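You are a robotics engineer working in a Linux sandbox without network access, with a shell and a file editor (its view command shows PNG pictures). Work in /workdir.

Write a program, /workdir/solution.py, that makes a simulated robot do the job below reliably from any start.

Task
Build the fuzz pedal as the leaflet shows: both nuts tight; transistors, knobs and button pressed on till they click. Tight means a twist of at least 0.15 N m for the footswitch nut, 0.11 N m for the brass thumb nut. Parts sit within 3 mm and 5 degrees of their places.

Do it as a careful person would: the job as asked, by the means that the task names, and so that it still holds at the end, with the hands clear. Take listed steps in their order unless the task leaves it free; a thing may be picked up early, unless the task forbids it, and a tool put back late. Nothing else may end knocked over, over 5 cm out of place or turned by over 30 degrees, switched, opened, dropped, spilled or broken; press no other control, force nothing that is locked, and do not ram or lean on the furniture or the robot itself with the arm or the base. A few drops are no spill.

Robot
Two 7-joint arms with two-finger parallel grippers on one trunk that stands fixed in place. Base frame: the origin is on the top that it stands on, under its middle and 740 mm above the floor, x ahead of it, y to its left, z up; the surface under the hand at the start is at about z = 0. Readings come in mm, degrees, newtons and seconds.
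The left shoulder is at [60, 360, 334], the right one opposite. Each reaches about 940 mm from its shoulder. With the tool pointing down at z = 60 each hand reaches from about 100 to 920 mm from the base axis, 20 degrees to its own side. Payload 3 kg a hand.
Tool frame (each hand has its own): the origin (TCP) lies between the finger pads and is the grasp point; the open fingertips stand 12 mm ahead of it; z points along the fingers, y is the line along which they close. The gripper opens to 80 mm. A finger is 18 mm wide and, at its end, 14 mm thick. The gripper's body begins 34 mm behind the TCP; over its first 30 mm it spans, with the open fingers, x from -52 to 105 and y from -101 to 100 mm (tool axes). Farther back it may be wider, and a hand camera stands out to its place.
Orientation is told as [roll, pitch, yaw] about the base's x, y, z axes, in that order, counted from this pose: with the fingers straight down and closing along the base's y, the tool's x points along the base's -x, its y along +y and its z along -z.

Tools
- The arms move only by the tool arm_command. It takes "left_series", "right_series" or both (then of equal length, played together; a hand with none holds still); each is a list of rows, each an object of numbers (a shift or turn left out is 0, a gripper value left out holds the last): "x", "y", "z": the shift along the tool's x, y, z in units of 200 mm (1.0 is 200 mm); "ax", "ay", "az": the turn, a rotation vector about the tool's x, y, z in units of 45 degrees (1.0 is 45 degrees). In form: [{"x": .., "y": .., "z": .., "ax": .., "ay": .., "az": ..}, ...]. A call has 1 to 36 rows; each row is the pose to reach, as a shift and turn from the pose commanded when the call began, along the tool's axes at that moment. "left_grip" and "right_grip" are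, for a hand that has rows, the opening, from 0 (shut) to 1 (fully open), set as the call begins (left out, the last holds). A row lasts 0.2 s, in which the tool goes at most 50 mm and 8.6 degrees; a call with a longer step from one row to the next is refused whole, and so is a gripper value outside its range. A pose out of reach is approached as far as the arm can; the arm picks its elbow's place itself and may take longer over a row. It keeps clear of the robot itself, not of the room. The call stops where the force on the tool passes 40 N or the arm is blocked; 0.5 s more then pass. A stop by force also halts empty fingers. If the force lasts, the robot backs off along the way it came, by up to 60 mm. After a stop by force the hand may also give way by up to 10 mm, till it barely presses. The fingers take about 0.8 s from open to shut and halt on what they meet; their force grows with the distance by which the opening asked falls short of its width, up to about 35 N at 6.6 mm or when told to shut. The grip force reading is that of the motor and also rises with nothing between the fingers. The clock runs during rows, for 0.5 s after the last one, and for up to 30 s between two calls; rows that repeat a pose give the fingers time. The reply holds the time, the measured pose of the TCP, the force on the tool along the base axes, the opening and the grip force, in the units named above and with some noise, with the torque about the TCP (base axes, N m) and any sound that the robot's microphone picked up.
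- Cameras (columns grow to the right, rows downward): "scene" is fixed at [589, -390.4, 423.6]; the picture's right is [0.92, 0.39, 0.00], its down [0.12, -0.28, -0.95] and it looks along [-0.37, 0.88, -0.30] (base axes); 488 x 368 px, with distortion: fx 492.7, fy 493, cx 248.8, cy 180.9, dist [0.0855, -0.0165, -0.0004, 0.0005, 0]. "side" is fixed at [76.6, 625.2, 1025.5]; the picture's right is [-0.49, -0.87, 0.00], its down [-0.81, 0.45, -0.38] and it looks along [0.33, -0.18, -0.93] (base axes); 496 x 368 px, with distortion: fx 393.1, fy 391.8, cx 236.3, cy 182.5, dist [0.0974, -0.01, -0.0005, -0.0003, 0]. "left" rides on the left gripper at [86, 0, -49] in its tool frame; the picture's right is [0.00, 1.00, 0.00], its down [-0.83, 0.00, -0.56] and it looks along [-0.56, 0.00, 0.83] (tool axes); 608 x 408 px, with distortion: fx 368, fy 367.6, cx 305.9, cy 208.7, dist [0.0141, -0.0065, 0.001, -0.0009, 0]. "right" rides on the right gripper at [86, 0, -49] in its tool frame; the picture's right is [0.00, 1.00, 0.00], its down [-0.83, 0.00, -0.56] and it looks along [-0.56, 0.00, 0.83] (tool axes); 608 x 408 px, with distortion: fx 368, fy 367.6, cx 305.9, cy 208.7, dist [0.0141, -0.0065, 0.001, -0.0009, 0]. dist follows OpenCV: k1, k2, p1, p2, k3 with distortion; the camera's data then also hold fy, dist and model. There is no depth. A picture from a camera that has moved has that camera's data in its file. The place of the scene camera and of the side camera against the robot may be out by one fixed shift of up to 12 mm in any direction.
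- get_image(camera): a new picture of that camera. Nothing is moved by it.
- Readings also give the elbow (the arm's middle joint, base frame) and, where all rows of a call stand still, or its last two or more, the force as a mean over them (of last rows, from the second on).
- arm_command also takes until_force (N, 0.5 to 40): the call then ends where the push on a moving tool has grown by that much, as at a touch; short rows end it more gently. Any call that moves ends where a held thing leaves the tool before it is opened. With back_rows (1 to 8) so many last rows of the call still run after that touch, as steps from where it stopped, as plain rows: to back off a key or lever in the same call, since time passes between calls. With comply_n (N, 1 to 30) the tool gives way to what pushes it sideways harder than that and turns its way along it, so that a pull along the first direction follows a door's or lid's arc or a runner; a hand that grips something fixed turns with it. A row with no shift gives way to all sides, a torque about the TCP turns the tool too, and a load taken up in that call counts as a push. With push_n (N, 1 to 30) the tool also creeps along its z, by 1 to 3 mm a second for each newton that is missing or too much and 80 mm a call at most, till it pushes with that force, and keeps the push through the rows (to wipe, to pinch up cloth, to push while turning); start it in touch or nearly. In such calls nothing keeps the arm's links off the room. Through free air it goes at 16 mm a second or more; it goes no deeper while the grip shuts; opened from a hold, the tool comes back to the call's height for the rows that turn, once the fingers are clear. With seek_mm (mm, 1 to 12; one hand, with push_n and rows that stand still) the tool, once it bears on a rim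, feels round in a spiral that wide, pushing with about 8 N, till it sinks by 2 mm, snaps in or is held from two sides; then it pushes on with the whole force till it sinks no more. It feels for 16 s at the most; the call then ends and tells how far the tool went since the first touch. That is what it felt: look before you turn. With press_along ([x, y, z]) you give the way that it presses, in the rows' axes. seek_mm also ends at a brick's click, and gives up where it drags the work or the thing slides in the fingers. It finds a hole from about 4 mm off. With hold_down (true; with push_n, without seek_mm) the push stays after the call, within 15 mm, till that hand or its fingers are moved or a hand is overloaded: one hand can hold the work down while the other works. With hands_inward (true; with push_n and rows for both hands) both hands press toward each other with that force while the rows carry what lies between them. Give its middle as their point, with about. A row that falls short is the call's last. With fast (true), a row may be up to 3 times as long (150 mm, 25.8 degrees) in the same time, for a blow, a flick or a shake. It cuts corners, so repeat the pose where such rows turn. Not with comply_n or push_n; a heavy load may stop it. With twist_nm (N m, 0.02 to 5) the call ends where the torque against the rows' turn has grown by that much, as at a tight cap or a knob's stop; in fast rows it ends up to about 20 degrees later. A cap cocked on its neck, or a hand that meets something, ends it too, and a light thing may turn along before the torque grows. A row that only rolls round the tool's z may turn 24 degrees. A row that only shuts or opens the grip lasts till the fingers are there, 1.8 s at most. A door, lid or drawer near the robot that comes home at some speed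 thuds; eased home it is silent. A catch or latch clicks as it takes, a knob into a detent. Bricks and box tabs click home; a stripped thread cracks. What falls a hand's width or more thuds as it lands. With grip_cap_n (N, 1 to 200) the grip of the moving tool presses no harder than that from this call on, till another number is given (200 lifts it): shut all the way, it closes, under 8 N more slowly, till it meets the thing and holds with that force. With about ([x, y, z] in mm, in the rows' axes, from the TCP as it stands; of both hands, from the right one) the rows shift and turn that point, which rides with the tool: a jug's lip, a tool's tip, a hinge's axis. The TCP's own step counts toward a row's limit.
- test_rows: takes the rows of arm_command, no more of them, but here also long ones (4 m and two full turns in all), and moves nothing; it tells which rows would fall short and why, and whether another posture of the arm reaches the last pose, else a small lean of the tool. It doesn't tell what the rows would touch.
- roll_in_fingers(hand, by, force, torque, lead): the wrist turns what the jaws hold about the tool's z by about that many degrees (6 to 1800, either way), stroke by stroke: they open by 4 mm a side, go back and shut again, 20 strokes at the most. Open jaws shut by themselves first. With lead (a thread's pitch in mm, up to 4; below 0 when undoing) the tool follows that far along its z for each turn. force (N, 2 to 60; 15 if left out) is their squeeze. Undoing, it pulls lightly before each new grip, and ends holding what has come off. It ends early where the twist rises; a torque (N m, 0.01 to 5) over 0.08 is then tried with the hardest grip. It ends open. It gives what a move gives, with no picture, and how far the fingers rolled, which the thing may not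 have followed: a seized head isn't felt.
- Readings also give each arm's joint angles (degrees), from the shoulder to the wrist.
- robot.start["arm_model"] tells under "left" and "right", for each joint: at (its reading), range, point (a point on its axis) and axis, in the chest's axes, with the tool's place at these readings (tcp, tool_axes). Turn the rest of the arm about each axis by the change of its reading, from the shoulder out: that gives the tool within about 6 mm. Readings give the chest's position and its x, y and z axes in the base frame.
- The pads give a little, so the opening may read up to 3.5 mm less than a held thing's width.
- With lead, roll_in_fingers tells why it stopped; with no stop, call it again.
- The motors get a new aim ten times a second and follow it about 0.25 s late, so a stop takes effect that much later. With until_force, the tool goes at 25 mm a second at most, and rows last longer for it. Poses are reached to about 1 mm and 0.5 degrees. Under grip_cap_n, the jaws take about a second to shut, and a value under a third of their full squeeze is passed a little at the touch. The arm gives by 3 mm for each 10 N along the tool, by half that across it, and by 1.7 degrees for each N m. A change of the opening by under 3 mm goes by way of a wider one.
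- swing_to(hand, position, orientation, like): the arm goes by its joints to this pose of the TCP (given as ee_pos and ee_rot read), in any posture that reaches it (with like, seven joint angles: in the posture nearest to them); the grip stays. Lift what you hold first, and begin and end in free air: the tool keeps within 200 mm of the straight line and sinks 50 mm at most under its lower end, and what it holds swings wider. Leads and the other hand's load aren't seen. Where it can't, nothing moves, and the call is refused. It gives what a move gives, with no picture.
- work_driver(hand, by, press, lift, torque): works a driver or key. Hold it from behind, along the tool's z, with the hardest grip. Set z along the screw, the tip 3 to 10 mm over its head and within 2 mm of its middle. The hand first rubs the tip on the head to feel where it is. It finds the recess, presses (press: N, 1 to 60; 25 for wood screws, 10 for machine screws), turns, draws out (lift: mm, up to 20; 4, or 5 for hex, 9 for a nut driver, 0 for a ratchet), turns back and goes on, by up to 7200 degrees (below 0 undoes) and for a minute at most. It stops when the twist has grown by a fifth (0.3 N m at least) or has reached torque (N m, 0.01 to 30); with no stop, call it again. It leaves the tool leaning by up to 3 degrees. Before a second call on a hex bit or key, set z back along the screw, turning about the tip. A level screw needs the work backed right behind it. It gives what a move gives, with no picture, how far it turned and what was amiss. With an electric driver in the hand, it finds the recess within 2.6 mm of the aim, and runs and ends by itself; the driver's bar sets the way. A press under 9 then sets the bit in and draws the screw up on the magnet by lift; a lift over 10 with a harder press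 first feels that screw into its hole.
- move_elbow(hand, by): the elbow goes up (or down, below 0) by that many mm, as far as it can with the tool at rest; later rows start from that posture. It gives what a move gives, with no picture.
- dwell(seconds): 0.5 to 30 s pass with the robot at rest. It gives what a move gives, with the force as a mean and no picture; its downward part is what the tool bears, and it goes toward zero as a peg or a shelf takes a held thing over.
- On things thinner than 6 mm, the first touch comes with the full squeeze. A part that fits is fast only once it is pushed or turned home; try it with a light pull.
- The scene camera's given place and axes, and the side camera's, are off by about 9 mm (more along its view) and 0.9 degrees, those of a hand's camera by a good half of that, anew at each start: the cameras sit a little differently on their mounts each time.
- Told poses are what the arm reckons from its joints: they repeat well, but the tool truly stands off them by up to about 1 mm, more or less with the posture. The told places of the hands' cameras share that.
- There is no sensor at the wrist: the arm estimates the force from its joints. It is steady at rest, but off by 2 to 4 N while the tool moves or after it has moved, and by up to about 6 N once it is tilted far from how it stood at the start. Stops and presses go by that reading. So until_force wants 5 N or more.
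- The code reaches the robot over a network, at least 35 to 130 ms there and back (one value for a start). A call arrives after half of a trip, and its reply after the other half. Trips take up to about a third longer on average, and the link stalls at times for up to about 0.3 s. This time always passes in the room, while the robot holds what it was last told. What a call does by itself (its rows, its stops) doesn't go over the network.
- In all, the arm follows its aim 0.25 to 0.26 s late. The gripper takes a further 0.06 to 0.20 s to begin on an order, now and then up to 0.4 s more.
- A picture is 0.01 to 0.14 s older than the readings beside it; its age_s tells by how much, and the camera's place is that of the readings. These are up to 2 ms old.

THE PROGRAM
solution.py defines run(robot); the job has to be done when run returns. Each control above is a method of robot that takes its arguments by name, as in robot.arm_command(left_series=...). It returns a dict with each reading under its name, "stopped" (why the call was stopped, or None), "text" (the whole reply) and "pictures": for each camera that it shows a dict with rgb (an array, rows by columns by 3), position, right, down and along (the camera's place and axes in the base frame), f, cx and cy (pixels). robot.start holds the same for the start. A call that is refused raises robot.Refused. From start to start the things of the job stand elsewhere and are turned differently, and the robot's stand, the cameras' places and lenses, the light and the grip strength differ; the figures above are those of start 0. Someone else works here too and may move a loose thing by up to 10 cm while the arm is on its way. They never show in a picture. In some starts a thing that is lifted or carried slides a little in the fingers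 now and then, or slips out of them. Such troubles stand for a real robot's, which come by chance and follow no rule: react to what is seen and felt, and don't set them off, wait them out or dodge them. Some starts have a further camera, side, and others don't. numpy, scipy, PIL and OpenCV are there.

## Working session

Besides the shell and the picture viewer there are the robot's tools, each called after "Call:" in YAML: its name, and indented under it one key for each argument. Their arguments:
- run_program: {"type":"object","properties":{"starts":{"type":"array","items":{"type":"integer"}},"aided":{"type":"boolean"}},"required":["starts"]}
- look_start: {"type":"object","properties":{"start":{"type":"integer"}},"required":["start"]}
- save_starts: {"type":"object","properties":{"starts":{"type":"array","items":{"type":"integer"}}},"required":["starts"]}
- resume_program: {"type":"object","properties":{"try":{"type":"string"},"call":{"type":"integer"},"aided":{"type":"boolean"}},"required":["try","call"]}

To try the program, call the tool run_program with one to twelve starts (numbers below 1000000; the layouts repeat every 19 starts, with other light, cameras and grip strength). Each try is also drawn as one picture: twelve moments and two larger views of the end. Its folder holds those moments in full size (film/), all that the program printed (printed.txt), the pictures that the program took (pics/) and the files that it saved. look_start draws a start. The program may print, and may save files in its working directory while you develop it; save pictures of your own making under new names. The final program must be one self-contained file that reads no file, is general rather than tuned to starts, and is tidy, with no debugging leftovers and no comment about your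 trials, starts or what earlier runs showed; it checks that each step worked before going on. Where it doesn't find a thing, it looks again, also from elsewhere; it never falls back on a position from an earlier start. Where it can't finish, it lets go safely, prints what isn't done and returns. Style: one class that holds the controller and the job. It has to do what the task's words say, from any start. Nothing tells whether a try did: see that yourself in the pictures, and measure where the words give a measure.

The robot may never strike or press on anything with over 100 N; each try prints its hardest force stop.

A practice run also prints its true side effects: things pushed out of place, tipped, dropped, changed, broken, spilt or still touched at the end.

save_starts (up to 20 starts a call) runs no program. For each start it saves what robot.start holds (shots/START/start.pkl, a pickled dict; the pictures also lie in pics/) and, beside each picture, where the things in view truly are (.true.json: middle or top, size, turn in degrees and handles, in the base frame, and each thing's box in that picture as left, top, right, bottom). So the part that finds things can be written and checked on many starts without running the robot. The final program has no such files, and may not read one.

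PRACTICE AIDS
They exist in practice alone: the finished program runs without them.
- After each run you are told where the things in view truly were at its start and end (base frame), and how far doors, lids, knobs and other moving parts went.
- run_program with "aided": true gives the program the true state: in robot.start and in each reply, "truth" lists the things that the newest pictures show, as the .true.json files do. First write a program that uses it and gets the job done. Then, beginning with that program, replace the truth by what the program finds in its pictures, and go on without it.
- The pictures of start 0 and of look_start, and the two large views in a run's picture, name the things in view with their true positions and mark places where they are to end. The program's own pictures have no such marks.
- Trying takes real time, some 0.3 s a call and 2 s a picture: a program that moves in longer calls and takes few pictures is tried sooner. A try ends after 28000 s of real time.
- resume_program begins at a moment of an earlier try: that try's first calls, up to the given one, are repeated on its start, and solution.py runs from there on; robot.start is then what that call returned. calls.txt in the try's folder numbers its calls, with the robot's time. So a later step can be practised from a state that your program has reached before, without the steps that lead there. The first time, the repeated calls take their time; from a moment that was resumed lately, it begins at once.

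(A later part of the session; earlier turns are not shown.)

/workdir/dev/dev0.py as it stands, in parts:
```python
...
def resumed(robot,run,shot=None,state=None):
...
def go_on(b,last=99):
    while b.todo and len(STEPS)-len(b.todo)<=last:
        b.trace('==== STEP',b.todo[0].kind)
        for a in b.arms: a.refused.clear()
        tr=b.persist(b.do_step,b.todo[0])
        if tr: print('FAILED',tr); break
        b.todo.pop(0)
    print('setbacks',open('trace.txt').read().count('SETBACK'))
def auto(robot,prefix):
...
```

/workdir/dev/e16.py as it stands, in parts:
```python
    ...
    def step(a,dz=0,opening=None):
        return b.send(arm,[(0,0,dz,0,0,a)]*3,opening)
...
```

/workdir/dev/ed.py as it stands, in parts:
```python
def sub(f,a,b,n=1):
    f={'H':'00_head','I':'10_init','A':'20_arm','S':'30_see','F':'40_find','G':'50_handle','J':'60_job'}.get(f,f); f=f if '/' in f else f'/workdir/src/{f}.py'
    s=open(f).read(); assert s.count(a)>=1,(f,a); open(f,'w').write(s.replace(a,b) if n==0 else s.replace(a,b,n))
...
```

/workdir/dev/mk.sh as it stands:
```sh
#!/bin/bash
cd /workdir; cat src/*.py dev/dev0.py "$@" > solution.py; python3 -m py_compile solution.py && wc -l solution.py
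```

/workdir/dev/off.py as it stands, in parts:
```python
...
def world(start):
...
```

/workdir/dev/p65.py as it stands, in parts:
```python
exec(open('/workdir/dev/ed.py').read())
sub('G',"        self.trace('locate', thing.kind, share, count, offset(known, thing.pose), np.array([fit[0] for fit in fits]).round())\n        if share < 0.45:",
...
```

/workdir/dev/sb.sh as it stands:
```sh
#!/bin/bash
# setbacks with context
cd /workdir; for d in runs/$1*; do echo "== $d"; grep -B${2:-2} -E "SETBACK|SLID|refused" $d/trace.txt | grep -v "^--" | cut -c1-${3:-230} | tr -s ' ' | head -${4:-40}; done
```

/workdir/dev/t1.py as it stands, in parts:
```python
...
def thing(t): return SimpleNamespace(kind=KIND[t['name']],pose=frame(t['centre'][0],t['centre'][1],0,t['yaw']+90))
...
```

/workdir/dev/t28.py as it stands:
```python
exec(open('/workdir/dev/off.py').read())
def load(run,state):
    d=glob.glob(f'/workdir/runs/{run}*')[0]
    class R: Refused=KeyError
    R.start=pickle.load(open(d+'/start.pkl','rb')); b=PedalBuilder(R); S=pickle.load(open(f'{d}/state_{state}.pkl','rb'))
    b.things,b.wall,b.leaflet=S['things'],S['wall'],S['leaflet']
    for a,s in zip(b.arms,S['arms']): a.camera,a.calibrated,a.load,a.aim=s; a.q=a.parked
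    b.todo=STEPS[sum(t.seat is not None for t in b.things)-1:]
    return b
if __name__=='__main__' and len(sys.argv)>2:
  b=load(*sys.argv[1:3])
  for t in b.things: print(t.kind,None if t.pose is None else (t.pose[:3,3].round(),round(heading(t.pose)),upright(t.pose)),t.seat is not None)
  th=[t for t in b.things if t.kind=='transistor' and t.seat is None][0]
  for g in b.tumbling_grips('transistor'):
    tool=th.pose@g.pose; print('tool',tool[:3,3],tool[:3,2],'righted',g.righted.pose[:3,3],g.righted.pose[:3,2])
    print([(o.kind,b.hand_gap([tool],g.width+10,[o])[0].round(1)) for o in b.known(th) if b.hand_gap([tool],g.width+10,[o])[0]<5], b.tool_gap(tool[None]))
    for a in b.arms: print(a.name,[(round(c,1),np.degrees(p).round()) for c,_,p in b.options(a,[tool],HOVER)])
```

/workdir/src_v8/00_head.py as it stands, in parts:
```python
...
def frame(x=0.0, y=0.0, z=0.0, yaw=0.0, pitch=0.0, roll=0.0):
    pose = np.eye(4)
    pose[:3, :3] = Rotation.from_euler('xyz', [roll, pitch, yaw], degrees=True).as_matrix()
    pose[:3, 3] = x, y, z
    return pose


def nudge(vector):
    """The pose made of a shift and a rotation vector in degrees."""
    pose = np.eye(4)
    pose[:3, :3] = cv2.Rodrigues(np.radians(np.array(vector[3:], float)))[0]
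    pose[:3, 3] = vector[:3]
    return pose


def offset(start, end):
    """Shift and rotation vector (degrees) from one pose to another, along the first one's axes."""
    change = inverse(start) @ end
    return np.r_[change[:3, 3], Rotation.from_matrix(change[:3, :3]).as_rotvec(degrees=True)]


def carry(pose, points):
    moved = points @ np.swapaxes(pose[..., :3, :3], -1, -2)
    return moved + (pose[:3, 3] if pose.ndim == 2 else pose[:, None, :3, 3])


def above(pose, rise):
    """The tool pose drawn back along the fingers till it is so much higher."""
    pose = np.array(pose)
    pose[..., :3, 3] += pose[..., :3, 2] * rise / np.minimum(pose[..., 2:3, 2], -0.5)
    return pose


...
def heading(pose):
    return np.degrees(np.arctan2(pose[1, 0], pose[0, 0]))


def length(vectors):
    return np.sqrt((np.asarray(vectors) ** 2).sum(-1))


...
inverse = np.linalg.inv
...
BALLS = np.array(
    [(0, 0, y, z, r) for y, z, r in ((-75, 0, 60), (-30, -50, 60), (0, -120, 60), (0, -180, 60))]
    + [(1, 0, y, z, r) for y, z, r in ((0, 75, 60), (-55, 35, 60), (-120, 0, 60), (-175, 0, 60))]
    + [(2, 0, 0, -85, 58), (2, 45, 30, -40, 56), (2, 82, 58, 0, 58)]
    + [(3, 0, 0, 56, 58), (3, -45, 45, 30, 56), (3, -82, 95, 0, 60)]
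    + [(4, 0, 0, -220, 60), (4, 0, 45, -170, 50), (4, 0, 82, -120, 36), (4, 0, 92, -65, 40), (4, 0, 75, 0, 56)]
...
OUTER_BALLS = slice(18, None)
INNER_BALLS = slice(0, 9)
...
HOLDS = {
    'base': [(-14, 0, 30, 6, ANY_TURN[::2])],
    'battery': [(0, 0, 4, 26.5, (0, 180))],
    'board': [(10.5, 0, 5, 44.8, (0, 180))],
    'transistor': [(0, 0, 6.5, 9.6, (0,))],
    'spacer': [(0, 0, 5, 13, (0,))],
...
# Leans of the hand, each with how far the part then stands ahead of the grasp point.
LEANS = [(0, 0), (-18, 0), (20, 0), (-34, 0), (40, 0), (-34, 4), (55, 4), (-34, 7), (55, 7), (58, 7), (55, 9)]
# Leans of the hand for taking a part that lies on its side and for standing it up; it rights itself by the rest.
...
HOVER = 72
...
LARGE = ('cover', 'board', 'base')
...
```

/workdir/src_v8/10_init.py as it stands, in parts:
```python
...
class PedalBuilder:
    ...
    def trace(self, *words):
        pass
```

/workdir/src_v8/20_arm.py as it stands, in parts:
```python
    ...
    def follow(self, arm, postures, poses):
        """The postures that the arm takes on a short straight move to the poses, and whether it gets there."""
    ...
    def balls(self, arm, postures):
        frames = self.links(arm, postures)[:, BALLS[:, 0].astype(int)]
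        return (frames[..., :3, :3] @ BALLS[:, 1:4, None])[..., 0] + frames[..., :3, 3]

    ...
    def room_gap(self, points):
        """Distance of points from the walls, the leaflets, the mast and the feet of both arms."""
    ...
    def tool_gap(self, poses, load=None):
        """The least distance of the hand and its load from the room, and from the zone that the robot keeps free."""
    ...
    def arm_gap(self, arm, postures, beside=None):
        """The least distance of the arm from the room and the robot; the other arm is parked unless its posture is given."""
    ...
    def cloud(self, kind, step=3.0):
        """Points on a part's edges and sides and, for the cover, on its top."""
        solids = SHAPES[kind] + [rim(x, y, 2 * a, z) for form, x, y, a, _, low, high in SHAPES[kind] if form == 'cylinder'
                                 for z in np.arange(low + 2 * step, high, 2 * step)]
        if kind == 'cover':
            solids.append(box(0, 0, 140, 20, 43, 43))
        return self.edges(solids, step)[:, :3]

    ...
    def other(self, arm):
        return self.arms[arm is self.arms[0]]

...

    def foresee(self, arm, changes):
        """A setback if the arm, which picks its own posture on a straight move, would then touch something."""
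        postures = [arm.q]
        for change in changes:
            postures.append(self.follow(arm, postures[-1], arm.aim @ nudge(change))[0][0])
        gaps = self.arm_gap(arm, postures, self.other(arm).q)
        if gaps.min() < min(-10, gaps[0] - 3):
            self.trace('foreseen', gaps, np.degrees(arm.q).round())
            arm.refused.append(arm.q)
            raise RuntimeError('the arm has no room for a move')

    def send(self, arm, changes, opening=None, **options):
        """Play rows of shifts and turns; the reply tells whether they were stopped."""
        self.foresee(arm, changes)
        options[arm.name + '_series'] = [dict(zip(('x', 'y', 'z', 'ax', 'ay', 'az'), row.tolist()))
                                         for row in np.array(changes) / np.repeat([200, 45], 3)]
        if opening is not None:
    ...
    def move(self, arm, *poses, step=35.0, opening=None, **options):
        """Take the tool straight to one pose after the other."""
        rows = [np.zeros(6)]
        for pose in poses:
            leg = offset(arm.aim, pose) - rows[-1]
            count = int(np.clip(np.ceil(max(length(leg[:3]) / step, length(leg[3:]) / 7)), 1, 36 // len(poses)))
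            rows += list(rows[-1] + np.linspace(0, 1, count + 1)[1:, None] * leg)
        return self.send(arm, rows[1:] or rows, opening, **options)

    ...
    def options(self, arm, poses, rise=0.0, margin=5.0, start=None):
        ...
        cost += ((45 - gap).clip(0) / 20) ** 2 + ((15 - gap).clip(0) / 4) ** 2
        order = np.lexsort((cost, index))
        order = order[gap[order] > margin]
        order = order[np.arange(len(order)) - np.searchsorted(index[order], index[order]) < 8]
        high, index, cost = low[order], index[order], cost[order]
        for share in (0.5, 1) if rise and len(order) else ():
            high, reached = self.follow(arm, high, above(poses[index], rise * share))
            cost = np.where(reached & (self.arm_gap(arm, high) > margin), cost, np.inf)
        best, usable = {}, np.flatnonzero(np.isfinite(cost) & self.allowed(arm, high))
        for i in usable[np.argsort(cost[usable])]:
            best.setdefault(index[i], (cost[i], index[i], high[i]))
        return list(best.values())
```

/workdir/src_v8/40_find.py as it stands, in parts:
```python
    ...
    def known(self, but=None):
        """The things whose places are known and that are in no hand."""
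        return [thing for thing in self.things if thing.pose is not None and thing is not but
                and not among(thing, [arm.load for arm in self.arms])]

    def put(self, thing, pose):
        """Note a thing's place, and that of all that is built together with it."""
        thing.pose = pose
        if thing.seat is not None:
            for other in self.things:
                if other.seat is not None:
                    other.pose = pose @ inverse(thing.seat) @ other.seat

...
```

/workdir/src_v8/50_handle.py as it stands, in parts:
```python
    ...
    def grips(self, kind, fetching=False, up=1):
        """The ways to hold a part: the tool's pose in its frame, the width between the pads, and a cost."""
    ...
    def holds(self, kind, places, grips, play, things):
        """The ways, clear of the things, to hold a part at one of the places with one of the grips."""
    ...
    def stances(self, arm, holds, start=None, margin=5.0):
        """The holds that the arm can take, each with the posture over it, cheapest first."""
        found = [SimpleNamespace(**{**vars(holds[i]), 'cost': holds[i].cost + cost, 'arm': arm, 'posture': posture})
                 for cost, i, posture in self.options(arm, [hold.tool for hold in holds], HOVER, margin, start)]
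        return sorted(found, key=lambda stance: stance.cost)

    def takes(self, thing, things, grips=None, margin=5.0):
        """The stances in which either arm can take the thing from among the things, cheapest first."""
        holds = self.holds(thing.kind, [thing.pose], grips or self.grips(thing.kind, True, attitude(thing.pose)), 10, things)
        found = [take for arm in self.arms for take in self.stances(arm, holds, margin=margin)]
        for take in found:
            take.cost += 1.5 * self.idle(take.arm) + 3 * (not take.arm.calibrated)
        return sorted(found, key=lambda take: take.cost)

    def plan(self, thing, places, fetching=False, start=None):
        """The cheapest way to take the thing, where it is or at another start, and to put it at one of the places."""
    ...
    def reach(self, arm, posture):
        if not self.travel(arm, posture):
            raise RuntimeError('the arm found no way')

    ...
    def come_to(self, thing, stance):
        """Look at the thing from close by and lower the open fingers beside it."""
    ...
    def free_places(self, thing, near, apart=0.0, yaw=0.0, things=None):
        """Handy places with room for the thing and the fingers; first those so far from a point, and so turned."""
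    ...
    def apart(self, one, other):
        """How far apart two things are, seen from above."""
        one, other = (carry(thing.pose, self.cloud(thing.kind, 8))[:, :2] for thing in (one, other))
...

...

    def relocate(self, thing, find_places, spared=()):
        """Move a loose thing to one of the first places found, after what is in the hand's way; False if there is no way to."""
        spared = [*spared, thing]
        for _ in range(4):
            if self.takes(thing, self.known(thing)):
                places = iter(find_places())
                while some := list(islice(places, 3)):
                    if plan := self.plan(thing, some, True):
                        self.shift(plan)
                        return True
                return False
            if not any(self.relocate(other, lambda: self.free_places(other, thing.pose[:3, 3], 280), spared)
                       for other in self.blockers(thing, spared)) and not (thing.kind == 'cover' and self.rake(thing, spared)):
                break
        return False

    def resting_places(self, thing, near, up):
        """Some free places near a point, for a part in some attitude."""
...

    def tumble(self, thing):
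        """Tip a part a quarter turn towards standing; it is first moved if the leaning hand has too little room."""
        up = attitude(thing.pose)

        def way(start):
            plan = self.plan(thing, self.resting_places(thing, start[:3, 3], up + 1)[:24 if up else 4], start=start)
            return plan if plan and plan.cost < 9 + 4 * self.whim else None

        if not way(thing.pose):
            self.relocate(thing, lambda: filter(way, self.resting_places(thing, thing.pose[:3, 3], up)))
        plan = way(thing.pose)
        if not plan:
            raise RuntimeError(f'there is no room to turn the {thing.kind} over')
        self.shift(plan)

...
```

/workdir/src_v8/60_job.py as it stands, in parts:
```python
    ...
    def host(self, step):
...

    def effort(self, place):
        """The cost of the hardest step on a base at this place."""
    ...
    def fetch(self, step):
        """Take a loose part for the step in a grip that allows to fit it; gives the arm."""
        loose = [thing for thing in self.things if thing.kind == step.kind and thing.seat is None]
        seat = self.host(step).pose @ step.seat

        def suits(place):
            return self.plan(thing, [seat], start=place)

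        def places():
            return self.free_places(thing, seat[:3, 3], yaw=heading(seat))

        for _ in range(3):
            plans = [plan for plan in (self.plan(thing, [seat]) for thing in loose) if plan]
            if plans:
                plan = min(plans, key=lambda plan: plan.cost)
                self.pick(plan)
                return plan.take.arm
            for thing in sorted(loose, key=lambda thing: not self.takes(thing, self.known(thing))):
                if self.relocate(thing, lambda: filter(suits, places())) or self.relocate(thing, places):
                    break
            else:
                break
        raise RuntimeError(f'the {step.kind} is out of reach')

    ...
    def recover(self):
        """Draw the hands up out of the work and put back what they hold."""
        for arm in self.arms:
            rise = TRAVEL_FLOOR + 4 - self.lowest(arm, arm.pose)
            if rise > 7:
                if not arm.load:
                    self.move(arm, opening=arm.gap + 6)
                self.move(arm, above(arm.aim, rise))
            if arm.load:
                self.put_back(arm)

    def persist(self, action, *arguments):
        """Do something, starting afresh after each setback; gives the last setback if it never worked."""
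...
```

```bash
cd /workdir; cat dev/ed.py; cat > dev/p66.py <<'E'
exec(open('/workdir/dev/ed.py').read())
sub(A,'''    def foresee(self, arm, changes):
        """A setback if the arm, which picks its own posture on a straight move, would then touch something."""
        postures = [arm.q]
        for change in changes:
            postures.append(self.follow(arm, postures[-1], arm.aim @ nudge(change))[0][0])
        gaps = self.arm_gap(arm, postures, self.other(arm).q)
        if gaps.min() < min(-10, gaps[0] - 3):
            self.trace('foreseen', gaps, np.degrees(arm.q).round())
            arm.refused.append(arm.q)
            raise RuntimeError('the arm has no room for a move')

    def send(self, arm, changes, opening=None, **options):
        """Play rows of shifts and turns; the reply tells whether they were stopped."""
        self.foresee(arm, changes)
''','''    def foresee(self, arm, changes):
        """The postures that the arm picks for itself over rows of shifts and turns."""
        postures = [arm.q]
        for change in changes:
            postures.append(self.follow(arm, postures[-1], arm.aim @ nudge(change))[0][0])
        return postures

    def send(self, arm, changes, opening=None, **options):
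        """Play rows of shifts and turns, unless the arm would touch something; the reply tells whether they were stopped."""
        postures = self.foresee(arm, changes)
        gaps = self.arm_gap(arm, postures, self.other(arm).q)
        if gaps.min() < min(-10, gaps[0] - 3):
            self.trace('foreseen', gaps, np.degrees(arm.q).round())
            arm.refused += postures
            raise RuntimeError('the arm has no room for a move')
''')
sub(A,'''        """Take the tool straight to one pose after the other."""
        rows = [np.zeros(6)]
        for pose in poses:
            leg = offset(arm.aim, pose) - rows[-1]
            count = int(np.clip(np.ceil(max(length(leg[:3]) / step, length(leg[3:]) / 7)), 1, 36 // len(poses)))
            rows += list(rows[-1] + np.linspace(0, 1, count + 1)[1:, None] * leg)
        return''','''        """Take the tool straight to one pose after the other, in shorter rows where long ones would swing the joints far."""
        for fineness in (1, 2, 4):
            rows = [np.zeros(6)]
            for pose in poses:
                leg = offset(arm.aim, pose) - rows[-1]
                count = fineness * np.ceil(max(length(leg[:3]) / step, length(leg[3:]) / 7))
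                rows += list(rows[-1] + np.linspace(0, 1, int(np.clip(count, 1, 36 // len(poses))) + 1)[1:, None] * leg)
            if np.abs(np.diff(self.foresee(arm, rows), axis=0)).max() < 0.25:
                break
        return''')
sub(A,'''        best, usable = {}, np''','''        cost += 3 * (np.abs(high - low[order]).max(1, initial=0) - 0.7).clip(0)
        best, usable = {}, np''')
sub(H,'(58, 7), (55, 9)]','(58, 7), (55, 9), (62, 9)]')
sub(G,'''        found = [take for arm in self.arms for take in self.stances(arm, holds, margin=margin)]''','''        found = [take for arm in self.arms for take in self.stances(arm, holds, margin=margin - 2 * self.whim)]''')
sub(G,'''    def relocate(self, thing''','''    def drag(self, thing):
        """Slide the pedal over the table, away from a part to which it bars the way; False if there is no way to."""
        base, loose = self.things[0], self.loose()
        built = [other for other in self.known() if other.seat is not None]
        fixed = [other for other in self.known() if other.kind not in HOLDS]
        handle = next(other for kind in LARGE for other in built if other.kind == kind)

        def shifted(other, shift):
            return SimpleNamespace(kind=other.kind, pose=frame(*shift) @ other.pose)

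        def frees(shift):
            lane = [shifted(base, part) for part in np.linspace(0, shift, int(length(shift) / 8))]
            return (all(self.apart(other, each) > min(6, self.apart(other, base) - 1) for other in loose + fixed for each in lane)
                    and self.room_gap(carry(lane[-1].pose, self.cloud('base', 8))).min() > 10
                    and self.takes(thing, fixed + [shifted(other, shift) for other in built]) and self.effort(lane[-1].pose) < 12)

        if self.takes(thing, fixed + built) or not self.takes(thing, fixed):
            return False
        shifts = [carry(frame(yaw=turn), np.array([far, 0, 0])) for far in (50, 90, 130) for turn in range(0, 360, 30)]
        for shift in filter(frees, shifts):
            if plan := self.plan(handle, [shifted(handle, shift).pose], True):
                arm, grip = plan.take.arm, plan.take.grip
                self.trace('drag', handle.kind, arm.name, shift)
                self.come_to(handle, plan.take)
                self.move(arm, opening=0)
                self.move(arm, frame(*shift) @ arm.aim, step=5, until_force=15)
                self.put(handle, arm.pose @ inverse(grip.pose))
                self.move(arm, opening=grip.width + 8)
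                self.move(arm, above(arm.aim, HOVER))
                return True
        return False

    def relocate(self, thing''')
sub(G,'''        if not way(thing.pose):
            self.relocate(thing, lambda: filter(way, self.resting_places(thing, thing.pose[:3, 3], up)))
''','''        if not way(thing.pose) and not self.relocate(thing, lambda: filter(way, self.resting_places(thing, thing.pose[:3, 3], up))):
            self.drag(thing)
''')
sub(J,'''        seat = self.host(step).pose @ step.seat

        def suits(place):
            return self.plan(thing, [seat], start=place)

        def places():
            return self.free_places(thing, seat[:3, 3], yaw=heading(seat))

        for _ in range(3):
''','''
        def suits(place):
            return self.plan(thing, [seat], start=place)

        def places():
            return self.free_places(thing, seat[:3, 3], yaw=heading(seat))

        for _ in range(4):
            seat = self.host(step).pose @ step.seat
''')
sub(J,'''or self.relocate(thing, places):''','''or self.relocate(thing, places) or self.drag(thing):''')
sub(J,'''                self.move(arm, above(arm.aim, rise))
''','''                if self.whim < 3 or not arm.load:
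                    self.move(arm, above(arm.aim, rise))
''')
E
python dev/p66.py; git diff --stat 2>/dev/null | tail -1
```

```text
def sub(f,a,b,n=1):
    f={'H':'00_head','I':'10_init','A':'20_arm','S':'30_see','F':'40_find','G':'50_handle','J':'60_job'}.get(f,f); f=f if '/' in f else f'/workdir/src/{f}.py'
    s=open(f).read(); assert s.count(a)>=1,(f,a); open(f,'w').write(s.replace(a,b) if n==0 else s.replace(a,b,n))
def between(f,a,b,new):
    f={'H':'00_head','I':'10_init','A':'20_arm','S':'30_see','F':'40_find','G':'50_handle','J':'60_job'}.get(f,f); f=f if '/' in f else f'/workdir/src/{f}.py'
    s=open(f).read(); i=s.index(a); j=s.index(b,i) if b else len(s); open(f,'w').write(s[:i]+new+s[j:])Traceback (most recent call last):
  File "/workdir/dev/p66.py", line 2, in <module>
    sub(A,'''    def foresee(self, arm, changes):
        ^
NameError: name 'A' is not defined
```

```bash
cd /workdir; python - <<'E'
s=open('dev/p66.py').read()
s=s.replace("exec(open('/workdir/dev/ed.py').read())","exec(open('/workdir/dev/ed.py').read()); H,I,A,S,F,G,J='HIASFGJ'")
s=s.replace("""                if self.whim < 3 or not arm.load:
                    self.move(arm, above(arm.aim, rise))
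""","""                try:
                    self.move(arm, above(arm.aim, rise))
                except RuntimeError:
                    if self.whim < 3:
                        raise
                    self.reach(arm, arm.parked)
""")
open('dev/p66.py','w').write(s)
E
echo "H,I,A,S,F,G,J='HIASFGJ'" | sed 's/^/\n/' >> dev/ed.py; python dev/p66.py; cat > dev/e36.py <<'E'

def run(robot):
    b=auto(robot,'064'); go_on(b); b.persist(b.park)
E
bash dev/mk.sh dev/e36.py; ls runs/064_start169 | grep state; cat > dev/t48.py <<'E'
exec(open('/workdir/dev/t28.py').read().split("if __name__")[0])
b=world(17); 
for a in b.arms: a.q=a.parked
t=SimpleNamespace(kind='battery',pose=frame(88.9,262.6,0,162.4))
for b.whim in range(4):
    print(b.whim,[(k.arm.name,round(k.cost,1),k.grip.pose[:3,3].round(),k.grip.width) for k in b.takes(t,[])])
E
python dev/t48.py
```

```text
2152 solution.py
0 []
1 []
2 []
3 []
```

Call:
resume_program:
  try: "064_start178"
  call: 911
  aided: true

```text
start 178: the program ran to its end; ended at 1532 s after 88 calls; force stops 0; side effects: none; picture: runs/067_start178/film.png
truly, at the start (base frame, mm): pedal base middle [396.0, 163.0, 29.0], turned -75.0 degrees; pedal battery middle [237.0, 137.0, 9.0], turned -152.0 degrees; fuzz circuit board middle [250.0, 36.0, 18.0], turned -88.0 degrees; spacer middle [337.0, -62.0, 9.0], turned -91.0 degrees; spacer middle [150.0, -6.0, 9.0], turned 130.0 degrees; footswitch middle [455.0, 51.0, 25.0], turned 74.0 degrees; pedal cover middle [347.0, 288.0, 22.0], turned 84.0 degrees; transistor middle [229.0, 264.0, 8.0], turned -97.0 degrees; pedal knob middle [258.0, 198.0, 8.0], turned 38.0 degrees; transistor middle [330.0, 28.0, 8.0], turned -139.0 degrees; pedal knob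 middle [175.0, 315.0, 8.0], turned -80.0 degrees; footswitch nut middle [89.0, 228.0, 5.0], turned 80.0 degrees; brass thumb nut middle [372.0, 363.0, 6.0], turned -13.0 degrees; footswitch button middle [436.0, 357.0, 6.0], turned 138.0 degrees; pedal leaflet middle [613.0, 176.0, 133.0], turned -89.0 degrees; switch tip middle [436.0, -135.0, 9.0], turned -90.0 degrees
truly, at the end (base frame, mm): pedal base middle [352.0, 189.0, 29.0], turned -76.0 degrees; pedal battery middle [381.0, 196.0, 15.0], turned -76.0 degrees; fuzz circuit board middle [379.0, 196.0, 44.0], turned -76.0 degrees; spacer middle [338.0, 186.0, 37.0], turned -166.0 degrees; spacer middle [420.0, 206.0, 37.0], turned -7.0 degrees; footswitch middle [292.0, 174.0, 43.0], turned 100.0 degrees; pedal cover middle [351.0, 189.0, 28.0], turned -76.0 degrees; transistor middle [365.0, 178.0, 36.0], turned -132.0 degrees; pedal knob middle [392.0, 184.0, 59.0], turned 137.0 degrees; transistor middle [358.0, 204.0, 36.0], turned -126.0 degrees; pedal knob middle [385.0, 212.0, 59.0], turned 14.0 degrees; footswitch nut middle [292.0, 174.0, 53.0], turned 139.0 degrees; brass thumb nut middle [420.0, 205.0, 54.0], turned 174.0 degrees; footswitch button middle [292.0, 174.0, 67.0], turned 136.0 degrees
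064_start178 state_911.pkl 1.4
setbacks 1
```

```bash
cd /workdir; cut -c1-170 runs/067_start178/trace.txt | tr -s ' ' | grep -v "true in\|locate\|down\|grip" | head -30; cat > dev/t48.py <<'E'
exec(open('/workdir/dev/t28.py').read().split("if __name__")[0])
def why(b,t,things=()):
    H=b.holds(t.kind,[t.pose],b.grips(t.kind,True),10,list(things)); T=np.array([h.tool for h in H]); tg=b.tool_gap(T)
    print(t.kind,t.pose[:2,3],'holds',len(H),'best tool gap',np.sort(tg)[::-1][:5].round(1))
    for a in b.arms:
        ok=np.flatnonzero(tg>-8)
        if not len(ok): continue
        q,i=b.postures(a,T[ok],5)
        if not len(q): print('  ',a.name,'no ik'); continue
        g=b.arm_gap(a,q); balls=b.balls(a,q); r=BALLS[:,4]; limb=(BALLS[:,0]>0)&(BALLS[:,0]<7)
        for k in np.argsort(-g)[:3]:
            h=H[ok[i[k]]]; room=(np.minimum(b.room_gap(balls[k,limb]),balls[k,limb,2]-25)-r[limb])
            self_=(length(balls[k,OUTER_BALLS][:,None]-balls[k,INNER_BALLS])-r[OUTER_BALLS,None]-r[INNER_BALLS]-8)
            ob=b.balls(b.other(a),b.other(a).parked)[0]; oth=length(balls[k,4:,None]-ob)-r[4:,None]-r-5
            hi,ok2=b.follow(a,q[k],above(h.tool,72))
            print('   ',a.name,f'gap {g[k]:.0f} tool {tg[ok[i[k]]]:.0f} room {room.min():.0f}#{room.argmin()+4} self {self_.min():.0f} other {oth.min():.0f} up {ok2[0]} {b.arm_gap(a,hi)[0]:.0f}',np.degrees(q[k]).round(),'lean',np.degrees(np.arcsin(h.grip.pose[2,0])).round(),'yaw',heading(h.tool).round(),h.grip.pose[:3,3].round())
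if __name__=='__main__':
    b=world(17); 
    for a in b.arms: a.q=a.parked
    why(b,SimpleNamespace(kind='battery',pose=frame(88.9,262.6,0,162.4)))
E
python dev/t48.py
```

```text
[0s #0 p-1] ==== STEP knob
[0s #0 p-1] drag cover right [-43.3 25. 0. ]
[1430s #9 p1] drag cover right [-43.3 25. 0. ]
[1444s #18 p3] pick knob right 11.85 [ 0. 0. 15. 0. 180. 0.]
[1454s #25 p6] in hand 0.76 79 [-0. 0.29 0.06 -0. -0. -0. ]
[1466s #32 p6] pick knob right 1.74 [ 0. 0. 15. 0. 180. 0.]
[1471s #39 p9] in hand 0.58 79 [ 0. 0.23 0.01 0. -0. 0. ]
[1477s #45 p11] over [ 0.19 -0.01 -14.19 0.21 0.15 -0.04]
[1479s #46 p11] > arm_command {'until_force': 7} TOUCH | heard: snap
[1481s #48 p11] saved 48
[1481s #48 p11] ==== STEP button
[1481s #48 p11] pick button right 3.46 [ 0. 0. 16.69 0. 162. 0. ]
[1488s #55 p14] in hand 0.57 61 [-0. -0.13 0.19 -0. -0. 0. ]
[1493s #58 p14] SETBACK the button slipped out of the fingers
[1494s #59 p14] > swing_to {'hand': 'right', 'position': [222.97202892161138, -13.84318013022569, 237.2599206413522], 'orientation': [3.81666561775622e-14, 7.9999999999
[1494s #59 p14] swing ended elsewhere right [ 88. -18. -24. -150. -6. 126. 69.] [ 95. 20. -19. -137. -31. 162. 137.]
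[1502s #67 p18] survey 4 ['r', 'r', 'r', 'r'] [ 0 0 29 40 25]
[1502s #67 p18] found button 0.65 [192.37 149. 0. ] 0.00 1
[1502s #67 p18] pick button right 1.75 [ 0. 0. 14.5 0. 180. 0. ]
[1514s #74 p21] in hand 0.77 57 [ 0. 0.31 0.16 -0. 0. -0. ]
[1521s #82 p23] over [ 0.49 -0.47 -12.88 0.05 0.09 -0.04]
[1525s #84 p23] > arm_command {'until_force': 13} TOUCH | heard: snap
[1527s #86 p23] saved 86
battery [ 88.9 262.6] holds 96 best tool gap [ 8.  -1.9 -2.7 -5.8 -6.1]
    left gap -2 tool -2 room 5#20 self 26 other 279 up True -38 [-130.   25.   27. -166.   -5.  130.  -31.] lean 58.0 yaw 72.0 [ 0.  7. 22.]
    left gap -2 tool -2 room 3#20 self 26 other 278 up True -38 [  -5.   62.  -58. -159.   66.   86.  -86.] lean 58.0 yaw 72.0 [ 0.  7. 22.]
    left gap -2 tool -2 room 4#20 self 26 other 279 up True -51 [   0.  -54. -128. -162.  -50.  110.    4.] lean 58.0 yaw 72.0 [ 0.  7. 22.]
    right gap -3 tool -3 room 16#22 self 348 other 41 up True 79 [  10.   93.   66. -106.  -28.  140.  134.] lean 62.0 yaw 162.0 [-23.   0.  27.]
    right gap -3 tool -3 room 16#22 self 359 other 41 up True 54 [-141.  -57. -143. -104.   45.  134.   89.] lean 62.0 yaw 162.0 [-23.   0.  27.]
    right gap -3 tool -3 room 16#22 self 357 other 41 up False 45 [-161.  -77. -122. -107.    3.  144.  114.] lean 62.0 yaw 162.0 [-23.   0.  27.]
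```

```bash
cd /workdir; cut -c1-250 runs/067_start178/trace.txt | tr -s ' ' | head -12;  sed -n 911,932p runs/067_start178/calls.txt | tr '\n' ';'; grep "#59" runs/067_start178/trace.txt | cut -c200-700; python - <<'E'
import pickle,numpy as np
for i in range(5):
    d=pickle.load(open(f'/workdir/runs/067_start178/shot_{i:03d}.pkl','rb')); print(i,d['pose'][:3,3].round(),d['gap'],[(t['centre'],t['yaw']) for t in d['truth'] if t['name']=='pedal cover'],[t['pose'][:3,3].round() for t in d['things'] if t['kind']=='cover'])
E
```

```text
[0s #0 p-1] ==== STEP knob
[0s #0 p-1] drag cover right [-43.3 25. 0. ]
[1420s #2 p0] locate cover 0.94 152 [ 0.22 0.32 -0.16 0. 0. 0.05] [97. 97.]
[1422s #4 p1] locate cover 0.90 79 [ 0.15 -0.19 -0.41 0. 0. -0.1 ] [144.]
[1430s #9 p1] drag cover right [-43.3 25. 0. ]
[1433s #11 p2] locate cover 0.97 200 [ 0.25 -0.28 -0.29 0. -0. 0.09] [134. 134.]
[1435s #13 p3] locate cover 0.96 79 [ 0.24 -0.06 -0.15 0. 0. -0.09] [166.]
[1444s #18 p3] pick knob right 11.85 [ 0. 0. 15. 0. 180. 0.]
[1450s #20 p4] locate knob 0.75 106 [ 0.3 0.75 -0.03 0. 0. -0.04] [54. 55. 19. 28. 9. 23. 17. 7. 14.]
[1451s #22 p5] locate knob 0.80 122 [ 0.17 0.02 0.2 0. 0. -0.09] [102.]
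[1454s #24 p5] gripped [0.32 0.07 0.17 0.1 0.2 0.16] 15.90 [ 0.2 0.2 -0.6]
[1454s #25 p5] true in hand [ 0.4 0. -0.6] tilt 0 yaw 138
911 1415.4 s arm_command;912 1420.4 s swing_to;913 1420.5 s get_image;914 1422.2 s arm_command;915 1422.3 s get_image;916 1424.3 s arm_command;917 1426.4 s arm_command;918 1427.6 s arm_command;919 1429.0 s arm_command;920 1430.3 s arm_command;921 1433.4 s swing_to;922 1433.5 s get_image;923 1435.0 s arm_command;924 1435.1 s get_image;925 1437.1 s arm_command;926 1438.6 s arm_command;927 1441.3 s arm_command;928 1442.5 s arm_command;929 1443.7 s arm_command;930 1449.8 s swing_to;931 1449.9 s get_image;932 1451.3 s arm_command;0963066473, -18.231112213203076, -24.41082952992255, 150.42493072573376, -5.793140941346992, 53.96747055482652, 23.864788975653838]} stopped (right hand): the held thing left the tool; the commanded pose is now the measured one | stopped (right hand): the held thing left the tool; the commanded pose is now the measured one

0 [439. 232. 110.] 21.1 [([396.0, 164.0, 28.0], -76.0)] [array([395., 164.,   6.])]
1 [395. 164.  69.] 66.0 [([396.0, 164.0, 28.0], -76.0)] [array([395., 164.,   6.])]
2 [450. 180. 109.] 63.9 [([394.0, 165.0, 28.0], -76.0)] [array([393., 165.,   5.])]
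3 [393. 165.  69.] 65.9 [([394.0, 165.0, 28.0], -76.0)] [array([393., 165.,   6.])]
4 [488. 227.  87.] 63.9 [([352.0, 189.0, 28.0], -76.0)] [array([351., 189.,   6.])]
```

```bash
cd /workdir; python - <<'E'
exec(open('/workdir/dev/ed.py').read())
sub(G,'margin - 2 * self.whim','margin - 3 * self.whim')
sub(G,"self.move(arm, frame(*shift) @ arm.aim, step=5, until_force=15)","self.move(arm, frame(*shift[:2], 1) @ arm.aim, step=5, until_force=25)")
E
grep "room\|calibrated" runs/064_start169/trace.txt | cut -c1-150; cat > dev/e37.py <<'E'

def run(robot):
    b=resumed(robot,'064_start169',shot=41); b.wall=WALL; b.leaflet=LEAF
    d=pickle.load(open('/workdir/runs/064_start169/shot_035.pkl','rb')); print(d['arm'])
    for i in range(41):
        d=pickle.load(open(f'/workdir/runs/064_start169/shot_{i:03d}.pkl','rb')); a=b.arms[d['arm']=='right']; a.camera=d['camera']; a.calibrated=True
    go_on(b,0); b.persist(b.park)
E
```

```text
[11s #7 p1] room 655.50 [474.  269.5   0. ] 0.82
[126s #62 p24] calibrated right [8, 1, 7] 0.46 [ 1.12 -3.8   5.57 -0.09  0.15 -0.19]
[140s #68 p26] calibrated left [11, 3, 8] 1.15 [ 1.67 -4.07 15.58  0.14  0.28  0.19]
[140s #68 p26] room 646.50 [476.  268.5   0. ] 4.26
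```

```bash
cd /workdir; sed -i 's/b.wall=WALL; b.leaflet=LEAF/b.wall=646.5; b.leaflet=frame(473,268.5)/' dev/e37.py; bash dev/mk.sh dev/e37.py
```

```text
2156 solution.py
```

Call:
resume_program:
  try: "064_start169"
  call: 130
  aided: true

```text
start 169: the program ran to its end; ended at 456 s after 75 calls; force stops 1, the hardest at 40 N; side effects: none; picture: runs/068_start169/film.png
truly, at the start (base frame, mm): pedal base middle [289.0, 242.0, 29.0], turned -81.0 degrees; pedal battery middle [111.0, 216.0, 9.0], turned 78.0 degrees; fuzz circuit board middle [148.0, 551.0, 18.0], turned 126.0 degrees; spacer middle [411.0, 251.0, 9.0], turned -13.0 degrees; spacer middle [318.0, 68.0, 9.0], turned 79.0 degrees; footswitch middle [410.0, 362.0, 25.0], turned -51.0 degrees; pedal cover middle [291.0, 356.0, 22.0], turned -85.0 degrees; transistor middle [157.0, 294.0, 8.0], turned 40.0 degrees; pedal knob middle [266.0, 539.0, 8.0], turned -6.0 degrees; transistor middle [156.0, 117.0, 8.0], turned 58.0 degrees; pedal knob middle [255.0, 465.0, 8.0], turned -123.0 degrees; footswitch nut middle [161.0, 409.0, 5.0], turned -66.0 degrees; brass thumb nut middle [374.0, 437.0, 6.0], turned -14.0 degrees; footswitch button middle [435.0, 434.0, 6.0], turned 46.0 degrees; pedal leaflet middle [570.0, 270.0, 133.0], turned -90.0 degrees; control knob middle [316.0, -35.0, 8.0], turned -90.0 degrees
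truly, at the end (base frame, mm): pedal base middle [285.0, 210.0, 29.0], turned -45.0 degrees; pedal battery middle [89.0, 262.0, 9.0], turned 72.0 degrees; fuzz circuit board middle [148.0, 551.0, 18.0], turned 126.0 degrees; spacer middle [411.0, 251.0, 9.0], turned -13.0 degrees; spacer middle [318.0, 68.0, 9.0], turned 79.0 degrees; footswitch middle [410.0, 362.0, 25.0], turned -51.0 degrees; pedal cover middle [395.0, 111.0, 22.0], turned -180.0 degrees; transistor middle [215.0, 21.0, 8.0], turned 115.0 degrees; pedal knob middle [266.0, 539.0, 8.0], turned -6.0 degrees; transistor middle [156.0, 117.0, 8.0], turned 58.0 degrees; pedal knob middle [255.0, 465.0, 8.0], turned -123.0 degrees; footswitch nut middle [161.0, 409.0, 5.0], turned -66.0 degrees; brass thumb nut middle [374.0, 437.0, 6.0], turned -14.0 degrees; footswitch button middle [435.0, 434.0, 6.0], turned 46.0 degrees
right
FAILED the fingers met something on the way to the battery
setbacks 11
```

```bash
cd /workdir; cut -c1-250 runs/068_start169/trace.txt | tr -s ' ' | head -60
```

```text
[0s #0 p-1] ==== STEP battery
[266s #1 p-1] swing ended elsewhere left [-129. -43. 51. -156. 49. 96. -21.] [-124. -40. 47. -157. 46. 99. -19.]
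[272s #5 p1] swing ended elsewhere left [ 13. -65. -59. -158. -55. 77. -51.] [ 10. -61. -57. -159. -54. 80. -53.]
[272s #6 p2] survey 3 ['l', 'l', 'l'] [ 0 0 9 64]
[272s #6 p2] found battery 0.76 [ 88.74 262.19 0. ] 162.26 1
[272s #6 p2] SETBACK the battery is out of reach
[272s #6 p2] SETBACK the battery is out of reach
[272s #6 p2] SETBACK the battery is out of reach
[272s #6 p2] pick battery right 63.37 [-23. 0. 26.82 154.29 -0. 92.71]
[310s #10 p3] locate battery 0.93 98 [-0.89 -0.92 -0.02 -0. 0. -0.25] [62. 62.]
[311s #11 p3] > arm_command {'right_grip': 0.45625} stopped in row 5 (right hand): the arm was blocked (arm near the robot's body); the commanded pose is now the measured one | stops so far: 1
[311s #11 p3] SETBACK the hand was stopped on its way
[314s #13 p3] pick battery right 57.68 [-23. 0. 26.82 154.29 -0. 92.71]
[325s #15 p4] locate battery 0.97 98 [-0.06 0.45 -0.03 -0. 0. -0.36] [64. 65.]
[327s #17 p5] locate battery 0.95 98 [-0.31 0.46 0.09 0. 0. -0.07] [111.]
[328s #18 p5] SETBACK the fingers met something on the way to the battery
[330s #20 p5] pick battery right 56.92 [-23. 0. 26.82 154.29 -0. 92.71]
[341s #23 p6] locate battery 0.95 98 [ 0.85 -1.08 0.03 -0. 0. 0.14] [64. 64.]
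[343s #25 p7] locate battery 0.98 98 [-0.28 0.71 0.09 -0. -0. -0.24] [92.]
[344s #26 p7] SETBACK the fingers met something on the way to the battery
[347s #28 p7] pick battery right 60.59 [-23. 0. 26.82 154.29 -0. 92.71]
[360s #32 p8] locate battery 0.99 98 [-0.3 -0.51 -0.04 -0. 0. 0.32] [66. 68.]
[362s #34 p9] locate battery 0.88 98 [ 0.01 0.67 -0.08 -0. 0. -0.09] [79.]
[363s #35 p9] SETBACK the fingers met something on the way to the battery
[365s #37 p9] pick battery left 69.07 [-23. 0. 18.71 159.66 -0. 83.11]
[382s #41 p9] swing ended elsewhere left [-104. 38. 66. -146. -38. 93. -23.] [-102. 35. 64. -147. -36. 96. -25.]
[382s #42 p10] locate battery 0.94 98 [ 0.97 -0.13 0.02 -0. 0. 0.67] [63. 63.]
[384s #44 p11] locate battery 0.85 98 [ 0.16 0.07 -0.15 -0. 0. -0.48] [119.]
[385s #45 p11] SETBACK the fingers met something on the way to the battery
[388s #47 p11] pick battery left 59.04 [-23. 0. 26.82 154.29 -0. 92.71]
[400s #50 p12] locate battery 0.90 98 [ 0.04 0. -0.01 -0. 0. 0.32] [58. 58.]
[402s #52 p13] locate battery 0.85 98 [ 0.27 0.03 -0.07 -0. 0. -0.44] [117.]
[403s #53 p13] SETBACK the fingers met something on the way to the battery
[406s #55 p13] pick battery left 58.19 [-23. 0. 26.82 154.29 -0. 92.71]
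[419s #58 p14] locate battery 0.84 98 [-0.02 0.1 -0.03 -0. 0. 0.12] [53. 39.]
[420s #60 p15] locate battery 0.80 98 [-0.25 -0.14 0.09 -0. 0. -0.23] [105.]
[421s #61 p15] SETBACK the fingers met something on the way to the battery
[424s #63 p15] pick battery left 59.28 [-23. 0. 26.82 154.29 -0. 92.71]
[444s #68 p16] locate battery 0.91 98 [ 0.37 0.71 -0.02 -0. 0. 0.4 ] [60. 57.]
[446s #70 p17] locate battery 0.92 98 [-0.76 -0.12 -0.06 -0. 0. -0.11] [113.]
[448s #71 p17] SETBACK the fingers met something on the way to the battery
[449s #72 p17] > swing_to {'hand': 'left', 'position': [558.7742201597217, 103.32179059337525, 271.8290048086834], 'orientation': [-3.1805546814635168e-15, -1.2722218725854067e-14, -38.99707219659497], 'like': [-48.780463316620796, 36.6866364414828
[449s #72 p17] swing ended elsewhere left [ 49. 37. -85. -118. 41. 115. -61.] [ 49. 52. -62. -150. 40. 109. -88.]
```

```bash
cd /workdir; python - <<'E'
exec(open('/workdir/dev/ed.py').read())
sub(G,'margin - 3 * self.whim','margin - 2 * self.whim')
E
grep -B4 -A3 "stopped in\|blocked\|passed 40" runs/064_start187/trace.txt | cut -c1-420 | tr -s ' ' | head -30; for s in 176 189 173; do bash dev/sb.sh 064_start$s 1 170 30; done
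```

```text
[828s #552 p148] stroke 20 19.61 False -0.20 15.20
[830s #555 p149] turn -1 0.90
[830s #555 p149] along -1 true -136.00 -164.00
[830s #555 p149] tightened 50 1 -1 0
[837s #558 p149] > arm_command {'until_force': 8} stopped in row 9 (right hand): the force on the tool passed its limit at 40 N (the readings are from after the stop); the commanded pose is now the measured one | stops so far: 1, the hardest at 40 N
[843s #562 p149] play 0.10 [ 7.2 -3.9]
[845s #563 p149] saved 563
[845s #563 p149] ==== STEP footswitch nut
== runs/064_start176
[150s #71 p28] grip battery 0.38 0.75 3.15 [-1.6 0.03 1. 0.03 4.13 0.01]
[150s #71 p28] SETBACK the battery has slid in the fingers
[177s #88 p32] grip battery 0.41 0.81 3.07 [-2.19 0.01 0.42 0. 4.24 0. ]
[177s #88 p32] SETBACK the battery has slid in the fingers
[208s #108 p37] grip battery 0.45 0.82 2.79 [-1.22 -0.09 1.05 -0.02 3.48 0. ]
[208s #108 p37] SETBACK the battery has slid in the fingers
[362s #219 p70] swing ended elsewhere left [-104. 7. 60. -153. -15. 156. 77.] [ -68. 8. 11. -147. -2. 154. 25.]
[362s #219 p70] SETBACK the spacer slipped out of the fingers
[896s #566 p154] in hand 0.58 96 [-0. 0.25 0.23 0. -0. 0. ]
[898s #567 p154] SETBACK the footswitch nut slipped out of the fingers
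[938s #588 p163] grip footswitch nut 0.12 0.70 3.67 [-0.44 0.02 -3.58 -0. -0.31 -0. ]
[938s #588 p163] SETBACK the footswitch nut has slid in the fingers
== runs/064_start189
[473s #310 p86] locate cover 0.07 221 [-0.58 0.06 -0.07 0. 0. 0.05] [165.]
[473s #310 p86] SETBACK the cover is not where it was
[792s #507 p128] foreseen [ 41.98 37.49 29.04 3.01 -10.62] [ -40. 5. 88. -167. -23. 166. 12.]
[792s #507 p128] SETBACK the arm has no room for a move
[796s #510 p129] foreseen [ 26.69 24.02 0.87 -12.38] [ -53. 8. 97. -169. -34. 166. 47.]
[796s #510 p129] SETBACK the arm has no room for a move
[801s #513 p130] foreseen [ 44.88 37.81 25.69 2.2 -11.45] [ -31. 5. 90. -167. -20. 167. -72.]
[801s #513 p130] SETBACK the arm has no room for a move
[808s #516 p131] foreseen [ 22.88 23.45 0.37 -12.62] [ -55. 9. 104. -170. -36. 165. 100.]
[808s #516 p131] SETBACK the arm has no room for a move
[814s #518 p132] foreseen [ 32.12 19.64 -0.35 -13.24] [ -43. 7. 100. -169. -30. 166. -93.]
[814s #518 p132] SETBACK the arm has no room for a move
[817s #521 p133] foreseen [ 54.17 41.69 28.62 3.09 -10.7 ] [ -34. 3. 94. -168. -13. 167. -77.]
[817s #521 p133] SETBACK the arm has no room for a move
== runs/064_start173
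[227s #110 p41] grip battery 0.49 0.83 3.75 [-0.14 0.06 -1.94 0.02 3.88 0.01]
[227s #110 p41] SETBACK the battery has slid in the fingers
[520s #343 p105] locate knob 0.84 120 [-0.33 -0.38 -0.12 0. 0. 0.26] [113.]
[522s #344 p105] SETBACK the fingers met something on the way to the knob
[528s #350 p107] locate knob 0.81 120 [ 0.06 0.08 -0.02 0. 0. -0.54] [136.]
[530s #351 p107] SETBACK the fingers met something on the way to the knob
[536s #357 p109] locate knob 0.81 120 [ 0.42 0.09 0.16 0. -0. 0.16] [136.]
[538s #358 p109] SETBACK the fingers met something on the way to the knob
```

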